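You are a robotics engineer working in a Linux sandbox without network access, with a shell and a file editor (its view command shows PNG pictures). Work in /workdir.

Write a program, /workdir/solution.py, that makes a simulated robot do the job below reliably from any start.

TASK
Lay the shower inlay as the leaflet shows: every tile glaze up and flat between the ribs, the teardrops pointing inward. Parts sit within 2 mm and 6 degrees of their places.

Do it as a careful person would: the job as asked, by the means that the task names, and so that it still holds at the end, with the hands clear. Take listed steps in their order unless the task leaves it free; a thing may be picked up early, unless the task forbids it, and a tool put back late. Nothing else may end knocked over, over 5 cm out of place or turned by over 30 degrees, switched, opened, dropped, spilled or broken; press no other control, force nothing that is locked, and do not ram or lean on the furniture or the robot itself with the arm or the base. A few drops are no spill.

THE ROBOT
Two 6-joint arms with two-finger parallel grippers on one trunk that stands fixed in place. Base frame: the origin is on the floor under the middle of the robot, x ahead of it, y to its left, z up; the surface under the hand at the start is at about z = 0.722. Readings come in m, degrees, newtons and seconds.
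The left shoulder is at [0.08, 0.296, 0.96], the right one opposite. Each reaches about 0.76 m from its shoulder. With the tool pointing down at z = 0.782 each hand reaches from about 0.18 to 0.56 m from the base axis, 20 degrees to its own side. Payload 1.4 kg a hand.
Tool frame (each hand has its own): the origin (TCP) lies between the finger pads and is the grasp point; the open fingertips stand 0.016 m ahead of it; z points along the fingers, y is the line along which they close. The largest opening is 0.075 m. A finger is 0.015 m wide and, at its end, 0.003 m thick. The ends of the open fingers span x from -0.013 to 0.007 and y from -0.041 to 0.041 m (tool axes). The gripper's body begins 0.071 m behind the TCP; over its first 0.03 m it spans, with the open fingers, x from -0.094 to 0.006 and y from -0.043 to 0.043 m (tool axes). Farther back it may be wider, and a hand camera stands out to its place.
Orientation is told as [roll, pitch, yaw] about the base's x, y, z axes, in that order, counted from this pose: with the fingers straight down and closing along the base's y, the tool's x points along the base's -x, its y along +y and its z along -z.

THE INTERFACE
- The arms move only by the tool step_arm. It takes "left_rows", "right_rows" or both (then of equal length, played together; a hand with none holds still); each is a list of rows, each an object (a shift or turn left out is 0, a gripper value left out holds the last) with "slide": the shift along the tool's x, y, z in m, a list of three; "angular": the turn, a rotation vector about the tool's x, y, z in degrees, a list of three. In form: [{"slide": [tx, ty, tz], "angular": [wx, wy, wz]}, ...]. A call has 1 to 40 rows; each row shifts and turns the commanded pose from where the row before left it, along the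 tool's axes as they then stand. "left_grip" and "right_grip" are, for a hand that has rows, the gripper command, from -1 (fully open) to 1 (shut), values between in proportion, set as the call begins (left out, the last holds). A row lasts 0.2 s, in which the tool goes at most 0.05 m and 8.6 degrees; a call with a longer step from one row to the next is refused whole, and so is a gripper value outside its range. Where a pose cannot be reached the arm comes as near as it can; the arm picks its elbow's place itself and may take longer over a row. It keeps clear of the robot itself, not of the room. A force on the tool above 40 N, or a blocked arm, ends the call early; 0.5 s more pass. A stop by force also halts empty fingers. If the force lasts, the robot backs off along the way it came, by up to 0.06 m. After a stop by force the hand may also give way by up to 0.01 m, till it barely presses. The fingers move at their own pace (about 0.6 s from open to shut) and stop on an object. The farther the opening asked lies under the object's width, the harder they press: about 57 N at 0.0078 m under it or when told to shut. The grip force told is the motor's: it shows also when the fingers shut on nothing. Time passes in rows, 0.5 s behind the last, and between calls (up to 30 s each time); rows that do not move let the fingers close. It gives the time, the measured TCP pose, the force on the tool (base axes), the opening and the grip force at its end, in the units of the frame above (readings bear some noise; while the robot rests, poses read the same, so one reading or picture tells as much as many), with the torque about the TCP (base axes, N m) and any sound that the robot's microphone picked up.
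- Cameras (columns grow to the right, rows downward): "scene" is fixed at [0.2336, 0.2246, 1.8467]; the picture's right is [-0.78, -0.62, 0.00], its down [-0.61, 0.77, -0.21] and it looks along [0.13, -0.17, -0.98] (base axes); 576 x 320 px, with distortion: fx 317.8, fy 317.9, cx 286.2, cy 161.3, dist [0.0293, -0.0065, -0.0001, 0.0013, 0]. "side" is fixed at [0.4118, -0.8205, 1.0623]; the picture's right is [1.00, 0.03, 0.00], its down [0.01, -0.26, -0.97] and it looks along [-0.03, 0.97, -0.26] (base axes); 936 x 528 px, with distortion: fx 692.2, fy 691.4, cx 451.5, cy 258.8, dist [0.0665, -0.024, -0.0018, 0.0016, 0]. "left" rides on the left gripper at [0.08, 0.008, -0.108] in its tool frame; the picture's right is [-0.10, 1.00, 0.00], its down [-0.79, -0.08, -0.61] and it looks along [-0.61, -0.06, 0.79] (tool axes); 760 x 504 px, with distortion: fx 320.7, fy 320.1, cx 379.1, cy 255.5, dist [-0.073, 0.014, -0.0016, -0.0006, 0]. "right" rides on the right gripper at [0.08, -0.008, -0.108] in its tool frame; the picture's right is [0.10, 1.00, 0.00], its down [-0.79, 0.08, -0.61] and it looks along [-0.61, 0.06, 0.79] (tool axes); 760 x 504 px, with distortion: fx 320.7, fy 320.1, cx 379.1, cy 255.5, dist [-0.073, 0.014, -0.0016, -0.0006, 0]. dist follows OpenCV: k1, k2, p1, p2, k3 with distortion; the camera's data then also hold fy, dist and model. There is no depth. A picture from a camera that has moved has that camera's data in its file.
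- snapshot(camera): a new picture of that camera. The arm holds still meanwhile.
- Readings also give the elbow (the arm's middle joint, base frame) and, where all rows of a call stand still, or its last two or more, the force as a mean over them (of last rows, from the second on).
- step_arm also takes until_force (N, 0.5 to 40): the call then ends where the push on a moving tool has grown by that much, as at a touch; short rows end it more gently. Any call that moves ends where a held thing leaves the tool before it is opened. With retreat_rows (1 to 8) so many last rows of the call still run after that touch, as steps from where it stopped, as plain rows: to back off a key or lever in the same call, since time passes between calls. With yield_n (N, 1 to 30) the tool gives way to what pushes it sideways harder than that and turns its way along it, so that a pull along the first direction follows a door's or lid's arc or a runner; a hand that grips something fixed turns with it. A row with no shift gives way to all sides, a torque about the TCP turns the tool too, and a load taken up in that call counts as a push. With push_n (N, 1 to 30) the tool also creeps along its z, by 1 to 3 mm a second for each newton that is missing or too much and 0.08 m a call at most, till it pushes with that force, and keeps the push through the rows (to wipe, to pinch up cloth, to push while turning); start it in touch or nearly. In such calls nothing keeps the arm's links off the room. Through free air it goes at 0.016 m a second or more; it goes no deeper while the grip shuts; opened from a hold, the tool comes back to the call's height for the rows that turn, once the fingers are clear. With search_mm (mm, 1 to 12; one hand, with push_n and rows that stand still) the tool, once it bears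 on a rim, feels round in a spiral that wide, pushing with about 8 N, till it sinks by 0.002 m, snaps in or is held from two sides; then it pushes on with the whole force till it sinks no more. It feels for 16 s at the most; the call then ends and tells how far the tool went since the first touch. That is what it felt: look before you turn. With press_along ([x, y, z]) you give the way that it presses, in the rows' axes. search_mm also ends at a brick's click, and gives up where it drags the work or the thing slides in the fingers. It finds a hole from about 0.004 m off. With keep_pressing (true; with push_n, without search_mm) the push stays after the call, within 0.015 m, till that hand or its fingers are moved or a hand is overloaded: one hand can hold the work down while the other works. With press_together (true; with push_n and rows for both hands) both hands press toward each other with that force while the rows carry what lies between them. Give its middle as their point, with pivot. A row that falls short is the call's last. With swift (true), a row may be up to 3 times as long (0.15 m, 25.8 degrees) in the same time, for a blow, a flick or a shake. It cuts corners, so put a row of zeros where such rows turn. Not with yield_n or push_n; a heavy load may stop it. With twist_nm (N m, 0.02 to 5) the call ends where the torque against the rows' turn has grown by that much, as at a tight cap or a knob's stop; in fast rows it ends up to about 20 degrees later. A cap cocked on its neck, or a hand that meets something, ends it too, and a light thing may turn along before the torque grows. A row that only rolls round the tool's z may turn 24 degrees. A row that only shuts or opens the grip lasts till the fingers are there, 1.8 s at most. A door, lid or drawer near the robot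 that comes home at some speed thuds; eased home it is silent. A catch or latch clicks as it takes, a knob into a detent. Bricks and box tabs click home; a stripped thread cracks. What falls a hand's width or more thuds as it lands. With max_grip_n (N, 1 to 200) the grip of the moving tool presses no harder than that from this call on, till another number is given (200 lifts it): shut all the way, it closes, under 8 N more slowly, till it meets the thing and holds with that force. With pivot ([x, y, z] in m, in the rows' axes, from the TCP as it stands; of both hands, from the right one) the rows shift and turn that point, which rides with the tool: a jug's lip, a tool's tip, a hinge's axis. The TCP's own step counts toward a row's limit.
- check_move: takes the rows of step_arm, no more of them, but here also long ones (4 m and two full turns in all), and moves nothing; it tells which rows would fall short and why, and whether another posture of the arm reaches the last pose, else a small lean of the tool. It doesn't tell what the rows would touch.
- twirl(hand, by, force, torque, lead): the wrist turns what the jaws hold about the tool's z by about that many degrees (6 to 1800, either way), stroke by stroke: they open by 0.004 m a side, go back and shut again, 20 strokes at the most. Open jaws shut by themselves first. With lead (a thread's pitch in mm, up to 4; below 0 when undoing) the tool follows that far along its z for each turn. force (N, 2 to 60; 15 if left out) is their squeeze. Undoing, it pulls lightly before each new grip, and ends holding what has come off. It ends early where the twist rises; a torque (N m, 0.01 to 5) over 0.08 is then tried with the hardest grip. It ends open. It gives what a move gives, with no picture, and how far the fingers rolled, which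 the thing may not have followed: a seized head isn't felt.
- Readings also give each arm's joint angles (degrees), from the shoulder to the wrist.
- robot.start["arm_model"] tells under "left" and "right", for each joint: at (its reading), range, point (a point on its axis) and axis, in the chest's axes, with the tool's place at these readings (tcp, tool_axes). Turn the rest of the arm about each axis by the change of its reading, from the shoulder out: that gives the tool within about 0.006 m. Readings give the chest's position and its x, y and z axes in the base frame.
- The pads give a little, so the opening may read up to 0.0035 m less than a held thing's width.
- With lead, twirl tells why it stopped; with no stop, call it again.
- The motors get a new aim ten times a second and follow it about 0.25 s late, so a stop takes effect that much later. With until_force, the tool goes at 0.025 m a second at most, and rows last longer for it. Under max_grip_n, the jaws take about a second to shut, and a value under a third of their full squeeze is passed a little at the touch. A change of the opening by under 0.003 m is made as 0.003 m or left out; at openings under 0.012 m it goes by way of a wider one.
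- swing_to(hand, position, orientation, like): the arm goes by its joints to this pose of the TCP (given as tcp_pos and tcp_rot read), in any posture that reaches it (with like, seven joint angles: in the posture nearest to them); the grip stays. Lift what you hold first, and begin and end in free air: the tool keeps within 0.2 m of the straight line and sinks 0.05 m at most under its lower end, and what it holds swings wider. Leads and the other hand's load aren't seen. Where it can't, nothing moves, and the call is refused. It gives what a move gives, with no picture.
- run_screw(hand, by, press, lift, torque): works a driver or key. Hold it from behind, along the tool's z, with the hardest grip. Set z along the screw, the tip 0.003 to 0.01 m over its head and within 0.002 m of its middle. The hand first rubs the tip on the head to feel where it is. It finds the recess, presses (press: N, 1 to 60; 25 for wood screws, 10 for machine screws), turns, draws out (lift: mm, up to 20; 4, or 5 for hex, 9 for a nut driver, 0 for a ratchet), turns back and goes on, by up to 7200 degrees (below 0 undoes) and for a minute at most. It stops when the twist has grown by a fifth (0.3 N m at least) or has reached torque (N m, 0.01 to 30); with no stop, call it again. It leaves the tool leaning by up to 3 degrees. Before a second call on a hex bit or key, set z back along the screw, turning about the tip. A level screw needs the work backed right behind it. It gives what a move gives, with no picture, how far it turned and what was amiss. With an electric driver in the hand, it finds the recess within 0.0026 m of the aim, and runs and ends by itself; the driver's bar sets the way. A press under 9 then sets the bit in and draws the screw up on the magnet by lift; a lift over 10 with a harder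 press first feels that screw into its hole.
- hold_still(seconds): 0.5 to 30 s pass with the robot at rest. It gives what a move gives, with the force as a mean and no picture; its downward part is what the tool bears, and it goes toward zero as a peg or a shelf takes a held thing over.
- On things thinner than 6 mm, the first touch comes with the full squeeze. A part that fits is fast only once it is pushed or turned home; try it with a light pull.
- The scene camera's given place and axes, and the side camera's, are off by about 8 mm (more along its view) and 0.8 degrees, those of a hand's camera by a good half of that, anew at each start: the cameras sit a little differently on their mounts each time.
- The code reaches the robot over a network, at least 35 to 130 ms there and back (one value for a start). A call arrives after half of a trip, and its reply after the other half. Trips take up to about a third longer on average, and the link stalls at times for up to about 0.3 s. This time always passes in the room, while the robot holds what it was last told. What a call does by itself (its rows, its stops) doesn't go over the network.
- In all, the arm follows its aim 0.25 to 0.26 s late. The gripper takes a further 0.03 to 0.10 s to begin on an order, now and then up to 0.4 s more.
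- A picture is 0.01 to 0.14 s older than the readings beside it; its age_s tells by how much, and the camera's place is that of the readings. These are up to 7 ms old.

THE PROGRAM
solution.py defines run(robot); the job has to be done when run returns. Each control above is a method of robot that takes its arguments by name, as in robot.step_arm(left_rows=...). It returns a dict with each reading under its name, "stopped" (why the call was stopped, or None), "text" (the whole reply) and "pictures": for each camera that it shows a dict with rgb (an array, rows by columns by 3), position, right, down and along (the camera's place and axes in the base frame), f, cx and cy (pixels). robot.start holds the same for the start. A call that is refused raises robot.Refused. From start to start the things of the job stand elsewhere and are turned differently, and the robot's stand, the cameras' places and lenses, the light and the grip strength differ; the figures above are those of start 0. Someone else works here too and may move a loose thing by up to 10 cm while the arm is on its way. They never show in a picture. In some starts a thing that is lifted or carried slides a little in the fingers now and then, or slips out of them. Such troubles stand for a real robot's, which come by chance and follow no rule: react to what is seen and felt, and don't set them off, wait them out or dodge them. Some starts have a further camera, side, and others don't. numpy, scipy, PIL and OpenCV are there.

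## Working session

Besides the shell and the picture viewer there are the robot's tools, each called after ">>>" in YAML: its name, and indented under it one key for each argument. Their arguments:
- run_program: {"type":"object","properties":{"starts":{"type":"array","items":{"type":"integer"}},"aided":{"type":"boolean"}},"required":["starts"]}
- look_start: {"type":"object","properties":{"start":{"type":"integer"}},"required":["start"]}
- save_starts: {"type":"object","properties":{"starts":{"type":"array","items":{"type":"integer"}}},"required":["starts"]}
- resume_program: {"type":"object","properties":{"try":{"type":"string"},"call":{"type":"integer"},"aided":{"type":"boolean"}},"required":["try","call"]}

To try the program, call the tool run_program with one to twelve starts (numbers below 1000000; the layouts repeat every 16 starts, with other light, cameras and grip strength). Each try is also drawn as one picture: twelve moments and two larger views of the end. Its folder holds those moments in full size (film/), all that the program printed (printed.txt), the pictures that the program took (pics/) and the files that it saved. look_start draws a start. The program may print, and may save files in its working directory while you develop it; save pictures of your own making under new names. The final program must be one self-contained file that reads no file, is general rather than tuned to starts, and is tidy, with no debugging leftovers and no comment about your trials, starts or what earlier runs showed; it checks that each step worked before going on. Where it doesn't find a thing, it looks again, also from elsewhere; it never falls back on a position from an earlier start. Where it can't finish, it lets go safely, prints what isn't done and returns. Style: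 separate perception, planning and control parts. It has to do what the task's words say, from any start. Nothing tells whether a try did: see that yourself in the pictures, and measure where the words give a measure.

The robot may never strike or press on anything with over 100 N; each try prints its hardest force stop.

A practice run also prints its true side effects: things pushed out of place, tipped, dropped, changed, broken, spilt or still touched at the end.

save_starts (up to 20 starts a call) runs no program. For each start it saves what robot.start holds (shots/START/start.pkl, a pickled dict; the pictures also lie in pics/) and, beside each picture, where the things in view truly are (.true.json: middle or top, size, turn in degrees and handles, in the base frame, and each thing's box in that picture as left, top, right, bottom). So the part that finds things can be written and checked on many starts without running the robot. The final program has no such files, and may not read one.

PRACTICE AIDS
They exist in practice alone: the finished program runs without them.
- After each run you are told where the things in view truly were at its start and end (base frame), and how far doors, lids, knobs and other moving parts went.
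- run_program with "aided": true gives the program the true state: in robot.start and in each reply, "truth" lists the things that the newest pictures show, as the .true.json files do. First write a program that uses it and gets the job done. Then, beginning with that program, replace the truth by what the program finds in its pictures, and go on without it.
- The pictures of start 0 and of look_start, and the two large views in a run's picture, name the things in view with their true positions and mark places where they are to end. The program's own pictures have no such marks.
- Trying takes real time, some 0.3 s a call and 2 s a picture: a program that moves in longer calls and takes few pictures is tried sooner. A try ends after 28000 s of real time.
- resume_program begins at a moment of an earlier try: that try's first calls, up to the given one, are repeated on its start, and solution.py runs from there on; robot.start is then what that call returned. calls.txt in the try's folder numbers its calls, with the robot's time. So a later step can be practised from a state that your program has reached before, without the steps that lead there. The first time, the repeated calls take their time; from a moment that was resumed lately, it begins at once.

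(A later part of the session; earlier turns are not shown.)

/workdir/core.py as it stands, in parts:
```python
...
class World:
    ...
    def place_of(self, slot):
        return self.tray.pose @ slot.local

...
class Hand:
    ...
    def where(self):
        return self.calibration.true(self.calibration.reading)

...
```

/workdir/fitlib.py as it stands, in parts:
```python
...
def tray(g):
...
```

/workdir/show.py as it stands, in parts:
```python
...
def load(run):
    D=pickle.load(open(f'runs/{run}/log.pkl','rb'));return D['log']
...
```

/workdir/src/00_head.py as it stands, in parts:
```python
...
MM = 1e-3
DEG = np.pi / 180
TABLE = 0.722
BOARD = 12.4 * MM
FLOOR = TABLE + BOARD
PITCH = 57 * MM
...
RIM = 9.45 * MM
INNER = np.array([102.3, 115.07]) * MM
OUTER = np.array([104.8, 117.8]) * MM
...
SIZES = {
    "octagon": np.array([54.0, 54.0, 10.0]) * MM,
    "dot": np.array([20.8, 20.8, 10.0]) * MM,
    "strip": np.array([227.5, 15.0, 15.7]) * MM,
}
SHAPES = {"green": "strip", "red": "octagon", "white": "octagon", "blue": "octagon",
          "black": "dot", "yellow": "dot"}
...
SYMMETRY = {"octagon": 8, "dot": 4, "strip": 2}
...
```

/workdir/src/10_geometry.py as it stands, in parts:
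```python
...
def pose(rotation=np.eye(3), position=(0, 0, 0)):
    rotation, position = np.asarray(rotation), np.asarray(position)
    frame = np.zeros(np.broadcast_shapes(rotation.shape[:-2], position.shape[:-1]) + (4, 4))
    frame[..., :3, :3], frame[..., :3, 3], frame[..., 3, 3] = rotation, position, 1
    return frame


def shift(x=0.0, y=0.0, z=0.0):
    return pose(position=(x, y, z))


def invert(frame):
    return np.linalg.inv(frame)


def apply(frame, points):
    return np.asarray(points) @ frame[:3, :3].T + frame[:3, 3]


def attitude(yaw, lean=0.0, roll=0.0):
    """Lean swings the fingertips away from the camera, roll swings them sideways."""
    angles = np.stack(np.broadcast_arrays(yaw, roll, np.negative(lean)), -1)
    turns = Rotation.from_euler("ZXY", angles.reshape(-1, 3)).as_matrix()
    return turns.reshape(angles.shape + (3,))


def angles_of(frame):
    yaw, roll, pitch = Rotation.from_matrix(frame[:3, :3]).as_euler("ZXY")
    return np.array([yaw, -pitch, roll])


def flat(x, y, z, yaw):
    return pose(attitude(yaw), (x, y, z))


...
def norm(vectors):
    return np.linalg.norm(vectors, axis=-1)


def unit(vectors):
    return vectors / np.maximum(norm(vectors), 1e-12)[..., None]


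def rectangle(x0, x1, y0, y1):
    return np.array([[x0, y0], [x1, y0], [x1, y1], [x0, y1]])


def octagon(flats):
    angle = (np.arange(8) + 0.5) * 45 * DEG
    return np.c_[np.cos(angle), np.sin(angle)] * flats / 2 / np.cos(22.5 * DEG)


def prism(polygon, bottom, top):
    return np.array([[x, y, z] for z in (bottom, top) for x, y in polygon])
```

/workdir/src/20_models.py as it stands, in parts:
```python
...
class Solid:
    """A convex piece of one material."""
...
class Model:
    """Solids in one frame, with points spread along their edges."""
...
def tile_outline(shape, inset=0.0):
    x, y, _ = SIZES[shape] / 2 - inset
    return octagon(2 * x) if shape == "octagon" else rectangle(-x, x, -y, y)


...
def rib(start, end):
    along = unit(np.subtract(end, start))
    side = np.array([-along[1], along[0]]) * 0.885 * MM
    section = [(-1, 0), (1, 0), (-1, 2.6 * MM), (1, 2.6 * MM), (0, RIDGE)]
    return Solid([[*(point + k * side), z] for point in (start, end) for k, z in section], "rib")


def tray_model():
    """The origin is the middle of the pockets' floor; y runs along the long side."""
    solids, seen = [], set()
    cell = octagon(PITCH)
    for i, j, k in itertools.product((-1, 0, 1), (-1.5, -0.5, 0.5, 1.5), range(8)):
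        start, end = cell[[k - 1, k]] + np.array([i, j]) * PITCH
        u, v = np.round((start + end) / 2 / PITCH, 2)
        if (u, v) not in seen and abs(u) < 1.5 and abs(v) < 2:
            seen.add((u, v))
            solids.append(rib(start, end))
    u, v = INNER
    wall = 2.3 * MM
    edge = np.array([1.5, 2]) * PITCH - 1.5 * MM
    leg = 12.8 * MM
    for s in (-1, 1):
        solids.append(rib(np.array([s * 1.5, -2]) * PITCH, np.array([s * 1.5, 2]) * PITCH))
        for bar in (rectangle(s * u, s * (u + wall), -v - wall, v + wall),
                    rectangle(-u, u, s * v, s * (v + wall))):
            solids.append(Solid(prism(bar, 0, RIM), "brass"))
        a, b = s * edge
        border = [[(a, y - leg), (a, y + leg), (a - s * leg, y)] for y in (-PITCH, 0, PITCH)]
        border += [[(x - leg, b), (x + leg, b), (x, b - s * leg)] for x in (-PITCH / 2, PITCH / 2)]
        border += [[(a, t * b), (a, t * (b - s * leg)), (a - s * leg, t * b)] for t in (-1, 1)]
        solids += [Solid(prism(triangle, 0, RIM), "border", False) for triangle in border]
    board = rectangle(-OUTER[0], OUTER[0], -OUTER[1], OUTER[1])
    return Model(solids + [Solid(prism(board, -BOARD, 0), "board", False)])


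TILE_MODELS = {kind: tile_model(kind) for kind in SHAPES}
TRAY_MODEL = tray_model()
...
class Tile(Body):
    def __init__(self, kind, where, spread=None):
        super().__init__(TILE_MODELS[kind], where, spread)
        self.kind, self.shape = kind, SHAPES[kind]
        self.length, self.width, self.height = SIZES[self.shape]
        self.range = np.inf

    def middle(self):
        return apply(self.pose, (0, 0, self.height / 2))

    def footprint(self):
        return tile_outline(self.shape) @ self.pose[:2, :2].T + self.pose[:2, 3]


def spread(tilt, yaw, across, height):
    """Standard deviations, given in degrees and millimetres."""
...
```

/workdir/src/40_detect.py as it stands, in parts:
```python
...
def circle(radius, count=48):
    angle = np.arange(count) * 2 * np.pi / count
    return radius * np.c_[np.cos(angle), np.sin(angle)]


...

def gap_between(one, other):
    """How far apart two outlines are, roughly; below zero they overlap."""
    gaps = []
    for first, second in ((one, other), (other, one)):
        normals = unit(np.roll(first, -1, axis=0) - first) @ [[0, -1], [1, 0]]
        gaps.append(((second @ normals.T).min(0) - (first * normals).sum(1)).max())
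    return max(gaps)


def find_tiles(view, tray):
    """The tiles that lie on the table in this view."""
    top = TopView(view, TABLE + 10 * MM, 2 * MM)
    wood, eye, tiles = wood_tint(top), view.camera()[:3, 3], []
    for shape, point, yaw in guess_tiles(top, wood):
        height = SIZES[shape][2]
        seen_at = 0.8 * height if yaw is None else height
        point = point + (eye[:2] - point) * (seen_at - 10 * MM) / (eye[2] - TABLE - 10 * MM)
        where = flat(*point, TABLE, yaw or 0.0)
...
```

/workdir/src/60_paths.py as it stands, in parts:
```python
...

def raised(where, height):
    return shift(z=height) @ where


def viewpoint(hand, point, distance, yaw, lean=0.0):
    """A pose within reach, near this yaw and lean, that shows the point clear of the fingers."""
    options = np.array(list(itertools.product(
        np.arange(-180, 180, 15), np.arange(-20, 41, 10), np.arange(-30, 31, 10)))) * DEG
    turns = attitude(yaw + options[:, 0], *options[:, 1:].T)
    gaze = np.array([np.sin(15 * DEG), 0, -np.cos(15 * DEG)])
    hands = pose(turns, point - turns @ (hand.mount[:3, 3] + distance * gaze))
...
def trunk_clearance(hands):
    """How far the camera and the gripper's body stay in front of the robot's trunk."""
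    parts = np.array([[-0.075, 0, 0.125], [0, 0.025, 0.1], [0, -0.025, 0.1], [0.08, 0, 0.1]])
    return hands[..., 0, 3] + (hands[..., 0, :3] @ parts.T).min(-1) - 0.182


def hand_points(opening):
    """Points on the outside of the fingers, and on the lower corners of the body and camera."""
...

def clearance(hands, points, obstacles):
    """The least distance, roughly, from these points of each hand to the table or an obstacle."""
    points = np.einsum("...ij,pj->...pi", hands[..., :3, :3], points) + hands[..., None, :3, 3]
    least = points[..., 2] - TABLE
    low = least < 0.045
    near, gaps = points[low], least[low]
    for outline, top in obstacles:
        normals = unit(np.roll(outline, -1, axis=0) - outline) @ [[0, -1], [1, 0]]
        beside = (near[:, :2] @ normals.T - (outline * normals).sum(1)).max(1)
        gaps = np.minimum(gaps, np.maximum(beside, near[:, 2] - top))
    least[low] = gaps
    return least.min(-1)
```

```bash
cd /workdir && python - <<'E'
s=open('src/60_paths.py').read()
i=s.index('def clearance(')
s=s[:i]+'''def clearance(hands, points, obstacles):
    """The least distance, roughly, from these points of each hand to the table or an obstacle."""
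    points = points @ hands[..., :3, :3].swapaxes(-1, -2) + hands[..., None, :3, 3]
    least = points[..., 2] - TABLE + MM
    low = least < 0.06
    near, gaps = points[low], least[low]
    first, last = near[:, :2].min(0, initial=9) - 0.01, near[:, :2].max(0, initial=-9) + 0.01
    for outline, top in obstacles:
        if (outline.max(0) > first).all() and (outline.min(0) < last).all():
            normals = outward_normals(outline)
            beside = (near[:, :2] @ normals.T - (outline * normals).sum(1)).max(1)
            gaps = np.minimum(gaps, np.maximum(beside, near[:, 2] - top))
    least[low] = gaps
    return least.min(-1)


def overhang(hands, free_till):
    """How far the gripper would jut over the leaflet, which leans back behind the tiles."""
    parts = np.array([[0.099, 0.043, 0.085], [0.099, -0.043, 0.085], [0, 0.043, 0.085],
                      [0, -0.043, 0.085], [-0.092, 0, 0.108]])
    ahead = (hands[..., 0, :3] - 0.55 * hands[..., 2, :3]) @ parts.T
    return ahead.max(-1) - np.maximum(free_till - hands[..., 0, 3], 0.03)


'''
open('src/60_paths.py','w').write(s)
s=open('src/40_detect.py').read()
s=s.replace('''        normals = unit(np.roll(first, -1, axis=0) - first) @ [[0, -1], [1, 0]]
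''','''        normals = outward_normals(first)
''')
i=s.index('def gap_between');j=s.index('def find_tiles')
gap=s[i:j];s=s[:i]+s[j:]
open('src/40_detect.py','w').write(s)
s=open('src/10_geometry.py').read()
s+='''def outward_normals(outline):
    normals = unit(np.roll(outline, -1, axis=0) - outline) @ [[0, -1], [1, 0]]
    return normals * np.sign(normals[0] @ (outline[0] - outline.mean(0)))


'''+gap+'''def raised(where, height):
    return shift(z=height) @ where


def about(point, change):
    """The change of pose, made about this point instead of the origin."""
    return shift(*point) @ change @ shift(*np.negative(point))


'''
open('src/10_geometry.py','w').write(s)
s=open('src/60_paths.py').read()
s=s.replace('''def raised(where, height):
    return shift(z=height) @ where


''','')
open('src/60_paths.py','w').write(s)

s=open('src/20_models.py').read()
a=s.index('def tray_model');b=s.index('TILE_MODELS')
s=s[:a]+'''def tray_border():
    """The outlines of the rim's four bars and of the fixed triangles along it."""
    u, v = INNER
    wall, leg = 2.3 * MM, 12.8 * MM
    bars, triangles = [], []
    for s in (-1, 1):
        bars += [rectangle(s * u, s * (u + wall), -v - wall, v + wall),
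                 rectangle(-u, u, s * v, s * (v + wall))]
        a, b = s * (np.array([1.5, 2]) * PITCH - 1.5 * MM)
        triangles += [[(a, y - leg), (a, y + leg), (a - s * leg, y)] for y in (-PITCH, 0, PITCH)]
        triangles += [[(x - leg, b), (x + leg, b), (x, b - s * leg)] for x in (-PITCH / 2, PITCH / 2)]
        triangles += [[(a, t * b), (a, t * (b - s * leg)), (a - s * leg, t * b)] for t in (-1, 1)]
    return bars, list(np.array(triangles))


def tray_model():
    """The origin is the middle of the pockets' floor; y runs along the long side."""
    solids, seen = [], set()
    cell = octagon(PITCH)
    for i, j, k in itertools.product((-1, 0, 1), (-1.5, -0.5, 0.5, 1.5), range(8)):
        start, end = cell[[k - 1, k]] + np.array([i, j]) * PITCH
        u, v = np.round((start + end) / 2 / PITCH, 2)
        if (u, v) not in seen and abs(u) < 1.5 and abs(v) < 2:
            seen.add((u, v))
            solids.append(rib(start, end))
    solids += [rib(np.array([u, -2]) * PITCH, np.array([u, 2]) * PITCH) for u in (-1.5, 1.5)]
    solids += [Solid(prism(bar, 0, RIM), "brass") for bar in BARS]
    solids += [Solid(prism(triangle, 0, RIM), "border", False) for triangle in TRIANGLES]
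    return Model(solids + [Solid(prism(TRAY_OUTLINE, -BOARD, 0), "board", False)])


BARS, TRIANGLES = tray_border()
TRAY_OUTLINE = rectangle(-1, 1, -1, 1) * OUTER
'''+s[b:]
s=s.replace('''        self.range = np.inf

''','''        self.range = np.inf
        self.nudges = 0

    def on_table(self):
        return self.pose[2, 3] < TABLE + 0.5 * MM

    def top(self):
        return apply(self.pose, prism(tile_outline(self.shape), 0, self.height))[:, 2].max()

''')
s=s.replace('''        return tile_outline(self.shape) @ self.pose[:2, :2].T + self.pose[:2, 3]''','''        return carry_outline(self.pose, tile_outline(self.shape))''')
open('src/20_models.py','w').write(s)
s=open('src/10_geometry.py').read()
s=s.replace('def outward_normals','''def carry_outline(frame, outline):
    return outline @ frame[:2, :2].T + frame[:2, 3]


def outward_normals''')
open('src/10_geometry.py','w').write(s)
E
cat > src/65_plans.py <<'E'
# ======================================================================================
# Planning: grasps, transfers and drags
# ======================================================================================

DEPTHS = {"octagon": 5 * MM, "dot": 5 * MM, "strip": 6.5 * MM}
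RELEASE = 5 * MM
LOWEST = 6 * MM
STRIP_ROLLS = np.array([0, 4, -4, 8, -8, 12, -12, 16, -16]) * DEG


def grasp_pose(shape, face, lean, offset, roll, opening, depth):
    """The hand in the tile's frame, with the part of the pads that touches centred on it."""
    _, width, height = SIZES[shape]
    bearing = depth * (1 / np.tan(max(21 * DEG + lean, 21 * DEG)) - np.tan(lean)) / 3
    bearing += 2 * MM * max(-lean / (21 * DEG), 0)
    sine, cosine = abs(np.sin(roll)), np.cos(roll)
    wanted = depth * (1 - cosine) + width / 2 * sine
    possible = (height - depth - (opening / 2 + 3 * MM) * sine - 1.2 * MM) / cosine
    middle = flat(0, 0, 0, face * 2 * np.pi / SYMMETRY[shape]) @ shift(-offset - bearing, 0, height - depth)
    return middle @ pose(attitude(0.0, 0.0, roll)) @ pose(attitude(0.0, lean), (0, 0, -min(wanted, possible)))


class Grasps:
    """The ways to take a tile of one shape, by style, face and hold.

    The hold (lean and offset) lasts till the tile is set down. The style (roll, opening and
    depth) matters only for taking it, as the tile turns flush with the pads.
    """

    def __init__(self, shape):
        width, depth = SIZES[shape][1], DEPTHS[shape]
        if shape == "strip":
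            offsets = np.array([45, 60, 75, 90]) * MM
            styles = [(roll * DEG, width + play * MM, depth, (roll / 14) ** 2 + (13 - play) / 10)
                      for roll in (0, 8, -8, 15, -15, 21, -21, 26, -26) for play in (13, 9)]
        else:
            offsets = [0.0]
            styles = [(0.0, width + play * MM, part * depth, (13 - play) / 12 + 5 * (1 - part))
                      for play in (13, 7) for part in (1, 0.65)]
        holds = list(itertools.product(np.arange(-15, 41, 5) * DEG, offsets))
        self.poses = np.array([[[grasp_pose(shape, face, *hold, *style[:3]) for hold in holds]
                                for face in range(SYMMETRY[shape])] for style in styles])
        self.openings, self.style_costs = np.array(styles).T[[1, 3]]
        self.hold_costs = np.array([((lean + 12 * DEG) / (35 * DEG)) ** 2 + (offset / 0.08) ** 4
                                    for lean, offset in holds])


GRASPS = {shape: Grasps(shape) for shape in SIZES}


def settled_grip(hand_pose, tile, grasp):
    """The tile's pose in the hand once the pads have centred it and turned it flush."""
    face = attitude(angles_of(grasp)[0])[:, 1]
    grip = invert(hand_pose) @ tile.pose
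    normal = grip[:3, :3] @ face
    spot = grasp[:3, 3] - face * (grasp[:3, 3] @ face)
    edges = apply(grip, [[*(spot + side * face * tile.width / 2)[:2], tile.height] for side in (-1, 1)])
    turn = Rotation.from_rotvec(np.cross(normal, (0, 1, 0)) / np.sqrt(normal[1])).as_matrix()
    grip = about(edges[edges[:, 2].argmin()], pose(turn)) @ grip
    grip[1, 3] = 0
    return grip


def strip_stages(hand, goal):
    """Where a strip goes in turn: its near end dips into the channel, slides home, and it levels."""
    end = np.sign(invert(hand.grip)[0, 3])
    inward = np.sign((invert(goal) @ hand.tray_middle)[1])
    rolled = goal @ pose(attitude(0.0, 0.0, STRIP_ROLLS))
    margins = hand.margin(raised(rolled, 0.02) @ invert(hand.grip))
    roll = STRIP_ROLLS[np.argmax(np.minimum(margins, 7 * DEG))]
    tip = (end * hand.load.length / 2, 0, 0)

    def stage(height, back, aside, pitch):
        turn = about(tip, pose(attitude(0.0, -end * pitch * DEG) @ attitude(0.0, 0.0, roll)))
        lift = height * MM + hand.load.width / 2 * abs(np.sin(roll))
        return goal @ shift(-end * back * MM, inward * aside * MM, lift) @ turn

    return [stage(13, 3.5, 1.15, 4), stage(5.5, 3.5, 1.0, 4), stage(5, 0, 0, 4), stage(2, 0, 0, 0)]


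def dragged(tile, spot, step):
    """Where a tile comes when a fingertip that rests at a spot on it takes a small step."""
    arm = tile.pose[:2, :2] @ spot[:2]
    turn = (arm[0] * step[1] - arm[1] * step[0]) / ((tile.length / 3.7) ** 2 + arm @ arm)
    return Tile(tile.kind, shift(*step) @ about(apply(tile.pose, spot), flat(0, 0, 0, turn)) @ tile.pose)


class Transfer:
    """A hand takes a tile by a grasp and sets it down at a goal, in a slot or on the table."""

    def __init__(self, cost=np.inf, hand=None, tile=None, grasp=None, opening=None, goal=None):
        self.cost, self.hand, self.tile = cost, hand, tile
        self.grasp, self.opening, self.goal = grasp, opening, goal
        self.slot = None


class Drag:
    """A hand presses its shut fingertips on a tile and draws it along a way."""

    def __init__(self, cost=np.inf, hand=None, tile=None, contact=None, way=None):
        self.cost, self.hand, self.tile = cost, hand, tile
        self.contact, self.way = contact, way
        self.slot = None


def cheapest(plans):
    return min(plans, key=lambda plan: plan.cost, default=Transfer())


class Planner:
    """Chooses the next tile, the hand and the way, for the world as it is now."""

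    EASY = 5.0
    DETOUR = 1.5

    def __init__(self, world, hands):
        self.world, self.hands = world, hands
        self.random = np.random.default_rng(0)
        self.whim = 0.0

    def choose(self, slots):
        """The next thing to do toward filling these slots; its cost is infinite if there is none."""
        strays = [tile for tile in self.world.loose if not tile.on_table()]
        for tile in strays:
            slot = self.world.slot_under(tile)
            if slot and tile.shape != "strip" and tile.nudges < 4:
                return self.nudge(tile, slot)
        tiles = strays or [tile for tile in self.world.loose if tile.kind in [slot.kind for slot in slots]]
        slots = [slot for slot in self.world.empty() if slot.kind in [tile.kind for tile in tiles]]
        if not slots:
            return Transfer()
        places = [self.places(slot.kind, self.world.place_of(slot)) for slot in slots]
        table = [[self.transfer(tile, picks, *place) if tile.kind == slot.kind else Transfer()
                  for slot, place in zip(slots, places)]
                 for tile, picks in zip(tiles, map(self.picks, tiles))]
        costs = np.array([[min(plan.cost, 50 + 50 * (tile.kind != slot.kind))
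                           + 0.3 * norm(tile.middle() - self.world.place_of(slot)[:3, 3])
                           for slot, plan in zip(slots, row)] for tile, row in zip(tiles, table)])
        pairs = sorted(zip(*linear_sum_assignment(costs)), key=lambda pair: costs[pair])
        for i, j in pairs:
            plan = table[i][j]
            plan.slot = slots[j]
            if plan.cost > self.EASY and tiles[i].kind == slots[j].kind:
                plan = cheapest([plan, self.drag(tiles[i], places[j]), self.restage(tiles[i], places[j])])
            if np.isfinite(plan.cost):
                return plan
        return self.make_room(tiles[pairs[0][0]])

    def pose_costs(self, hand, hands, opening, obstacles, room):
        """What it costs to work at each pose: infinite out of reach or too near an obstacle."""
        costs = np.full(hands.shape[:-2], np.inf)
        chance = (hand.arm.margin(hands) > -9.9 * DEG) | (hand.arm.margin(shift(-0.03) @ hands) > -9.9 * DEG)
        hands = hands[chance]
        if len(hands):
            margin = np.minimum(hand.margin(hands), hand.margin(raised(hands, 0.04)) + 3 * DEG)
            gap, trunk = clearance(hands, hand_points(opening), obstacles), trunk_clearance(hands)
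            cost = (np.maximum(1 - margin / (20 * DEG), 0) ** 2 * 1.5 + np.maximum(0.01 - trunk, 0) * 100
                    + np.maximum(room + 2 * MM - gap, 0) / (4 * MM)
                    + self.whim * self.random.random(len(hands)))
            fits = (margin > 3 * DEG) & (gap > room) & (trunk > -0.03)
            fits &= overhang(hands, self.world.tray.pose[0, 3] + 0.22) < 0
            costs[chance] = np.where(fits, cost, np.inf)
        return costs

    def picks(self, tile, but=None):
        """For each hand, by face and hold: the cost and the style of the best way to take a tile."""
        grasps, obstacles = GRASPS[tile.shape], self.world.obstacles(but or tile)
        results = []
        for hand in self.hands:
            costs = np.empty(grasps.poses.shape[:3])
            for opening in set(grasps.openings):
                styles = grasps.openings == opening
                hands = tile.pose @ grasps.poses[styles]
                costs[styles] = self.pose_costs(hand, hands, opening, obstacles, 1.8 * MM)
            costs += grasps.style_costs[:, None, None] + norm(tile.pose[:2, 3] - hand.arm.base[:2])
            results.append((costs.min(0) + grasps.hold_costs, costs.argmin(0)))
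        return results

    def places(self, kind, goal, but=None):
        """The goal and, for each hand, by face and hold: the cost of setting a tile down there."""
        shape = SHAPES[kind]
        rolls = STRIP_ROLLS[:1 + 8 * (shape == "strip" and goal[2, 3] > TABLE)]
        lift = (LOWEST + 2 * MM) * (goal[2, 3] > TABLE)
        hands = (raised(goal, lift) @ pose(attitude(0.0, 0.0, rolls)))[:, None, None] @ GRASPS[shape].poses[0]
        obstacles = [each for each in self.world.obstacles(but) if lift == 0 or each[1] < FLOOR + 0.017]
        costs = [self.pose_costs(hand, hands, SIZES[shape][1] + RELEASE, obstacles, MM) for hand in self.hands]
        return goal, [(cost + (rolls[:, None, None] / (8 * DEG)) ** 2).min(0) for cost in costs]

    def transfer(self, tile, picks, goal, places):
        """The best way, over both hands and the turns at which the tile looks the same."""
        grasps, count, plans = GRASPS[tile.shape], SYMMETRY[tile.shape], []
        for turn in range(1 if tile.kind == "blue" else count):
            turned = goal @ flat(0, 0, 0, turn * 2 * np.pi / count)
            swing = abs(angles_of(invert(tile.pose) @ turned)[0])
            for hand, (taking, styles), setting in zip(self.hands, picks, places):
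                total = taking + np.roll(setting, -turn, axis=0) + 0.2 * swing
                index = np.unravel_index(total.argmin(), total.shape)
                style = styles[index]
                plans.append(Transfer(total[index], hand, tile, grasps.poses[style][index],
                                      grasps.openings[style], turned))
        return cheapest(plans)

    def free_places(self, tile):
        """Poses on the table beside the tray where the tile would have room, the nearest first."""
        centre, others = self.world.tray.pose[:2, 3], self.world.obstacles(tile)
        offsets = itertools.product(np.arange(-0.08, 0.17, 0.03), np.arange(-0.39, 0.4, 0.03))
        for point in centre + sorted(offsets, key=lambda offset: norm(np.array(offset))):
            for yaw in np.arange(8 if tile.shape == "strip" or tile.kind == "blue" else 1) * 45 * DEG:
                there = Tile(tile.kind, flat(*point, TABLE, yaw))
                outline = there.footprint()
                if (outline[:, 0].min() > centre[0] - 0.12 and np.abs(outline[:, 1]).max() < 0.47
                        and all(gap_between(outline, other) > 0.02 for other, _ in others)):
                    yield there

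    def restage(self, tile, place, away_from=None):
        """Carry a tile to a free place from which it is easier to lay."""
        picks, plans = self.picks(tile), []
        if min(costs.min() for costs, _ in picks) == np.inf:
            return Transfer()
        spots = (there for there in self.free_places(tile)
                 if away_from is None or gap_between(there.footprint(), away_from.footprint()) > 0.08)
        for there in itertools.islice(spots, 60):
            plan = self.transfer(tile, picks, *self.places(tile.kind, there.pose, tile))
            if np.isfinite(plan.cost):
                plan.cost += self.DETOUR + self.transfer(there, self.picks(there, tile), *place).cost
                plans.append(plan)
        return cheapest(plans)

    def make_room(self, stuck):
        """Carry off the nearest neighbour of a tile that can be neither taken nor dragged."""
        others = [tile for tile in self.world.loose if tile is not stuck]
        for tile in sorted(others, key=lambda tile: gap_between(tile.footprint(), stuck.footprint()))[:4]:
            slots = [slot for slot in self.world.empty() if slot.kind == tile.kind] or self.world.slots[-1:]
            plan = self.restage(tile, self.places(tile.kind, self.world.place_of(slots[0])), stuck)
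            if np.isfinite(plan.cost):
                return plan
        return Transfer()

    def contact(self, tile, spot, way):
        """The best drag with the fingertips at this spot of a tile, by the hand's poses alone."""
        yaws, leans, rolls = np.array(list(itertools.product(
            range(-105, 106, 15), range(-10, 31, 10), (0, 15, -15, 30, -30, 40, -40, 48, -48, 55, -55)))).T * DEG
        point, obstacles, plans = apply(tile.pose, spot), self.world.obstacles(tile), []
        for hand in self.hands:
            out = point[:2] - hand.arm.base[:2]
            turns = attitude(np.arctan2(out[1], out[0]) + yaws, leans, rolls)
            lowest = np.outer(-np.sign(rolls), [0, 2.7 * MM, 0])
            hands = pose(turns, point - np.einsum("nij,nj->ni", turns, lowest))
            costs = (leans ** 2 + rolls ** 2) * 1.5 + 0.1 * np.abs(yaws) + norm(out)
            for there in (hands, shift(*way) @ hands):
                costs += self.pose_costs(hand, raised(there, 4 * MM), 0, obstacles, 2 * MM) / 2
            plans.append(Drag(costs.min(), hand, tile, hands[costs.argmin()], way))
        return cheapest(plans)

    def nudge(self, tile, slot):
        """Draw a tile that has come to rest on a rib into its pocket."""
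        toward = unit((self.world.place_of(slot) - tile.pose)[:2, 3])
        spot = np.r_[-4 * MM * toward @ tile.pose[:2, :2], tile.height]
        gap = norm((self.world.place_of(slot) - tile.pose)[:2, 3])
        plan = self.contact(tile, spot, toward * (gap + 4 * MM))
        plan.slot = slot
        return plan

    def shortfall(self, tile):
        """By about how far a tile lies beyond an easy grasp."""
        spots = apply(tile.pose, np.outer(np.linspace(-1, 1, 5) * (tile.length - tile.width) / 3, (1, 0, 0)))
        outs = np.array([spots[:, :2] - hand.arm.base[:2] for hand in self.hands])
        return (norm(outs) - 0.56 - 0.04 * np.abs(unit(outs) @ tile.pose[:2, 0])).min()

    def slides(self, tile, spot, direction):
        """The ways that a tile can be dragged in this direction, each with where it ends."""
        centre = self.world.tray.pose[0, 3]
        others = [(other, min(gap_between(tile.footprint(), other), 6 * MM))
                  for other, _ in self.world.obstacles(tile)]
        start, ends = tile.footprint(), []
        for count in range(1, 10):
            tile = dragged(tile, spot, 0.01 * direction)
            outline = tile.footprint()
            if (outline[:, 0].min() < min(start[:, 0].min(), centre - 0.12)
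                    or outline[:, 0].max() > max(start[:, 0].max() + 0.012, centre + 0.22)
                    or np.abs(outline[:, 1]).max() > max(np.abs(start[:, 1]).max(), 0.47)
                    or any(gap_between(outline, other) < least for other, least in others)):
                break
            ends.append((0.01 * count * direction, tile))
        return ends[::-2]

    def drag(self, tile, place):
        """Drag a tile to where it is easier to take, or at least nearer."""
        options, now = [], self.shortfall(tile)
        alongs = np.array([-100, -55, 0, 55, 100]) * MM if tile.shape == "strip" else [0]
        for along, direction in itertools.product(alongs if tile.on_table() else [], circle(1, 12)):
            spot = np.array([along, 0, tile.height])
            for way, there in self.slides(tile, spot, direction):
                if self.shortfall(there) < max(now - 8 * MM, 0):
                    options.append((self.shortfall(there), spot, way, there))
        plans = []
        for short, spot, way, there in sorted(options, key=lambda option: option[0])[:80]:
            plan = self.contact(tile, spot, way)
            if np.isfinite(plan.cost):
                then = self.transfer(there, self.picks(there, tile), *place).cost
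                plan.cost = self.DETOUR + 0.3 * plan.cost + 5 * norm(way) + min(then, 20 + 100 * max(short, 0))
                plans.append(plan)
        return cheapest(plans)

    def lookout(self):
        """A hand and a pose that show the part of the table that is known least."""
        point = self.world.least_known()
        hand = min(self.hands, key=lambda hand: norm(point[:2] - hand.arm.base[:2]) + 0.4 * hand.parked * 0.2)
        out = point[:2] - hand.arm.base[:2]
        yaw = np.arctan2(out[1], out[0]) + self.random.uniform(-70, 70) * DEG
        return hand, viewpoint(hand, point, 0.29, yaw, -5 * DEG)


E
```

```text
(no output)
```

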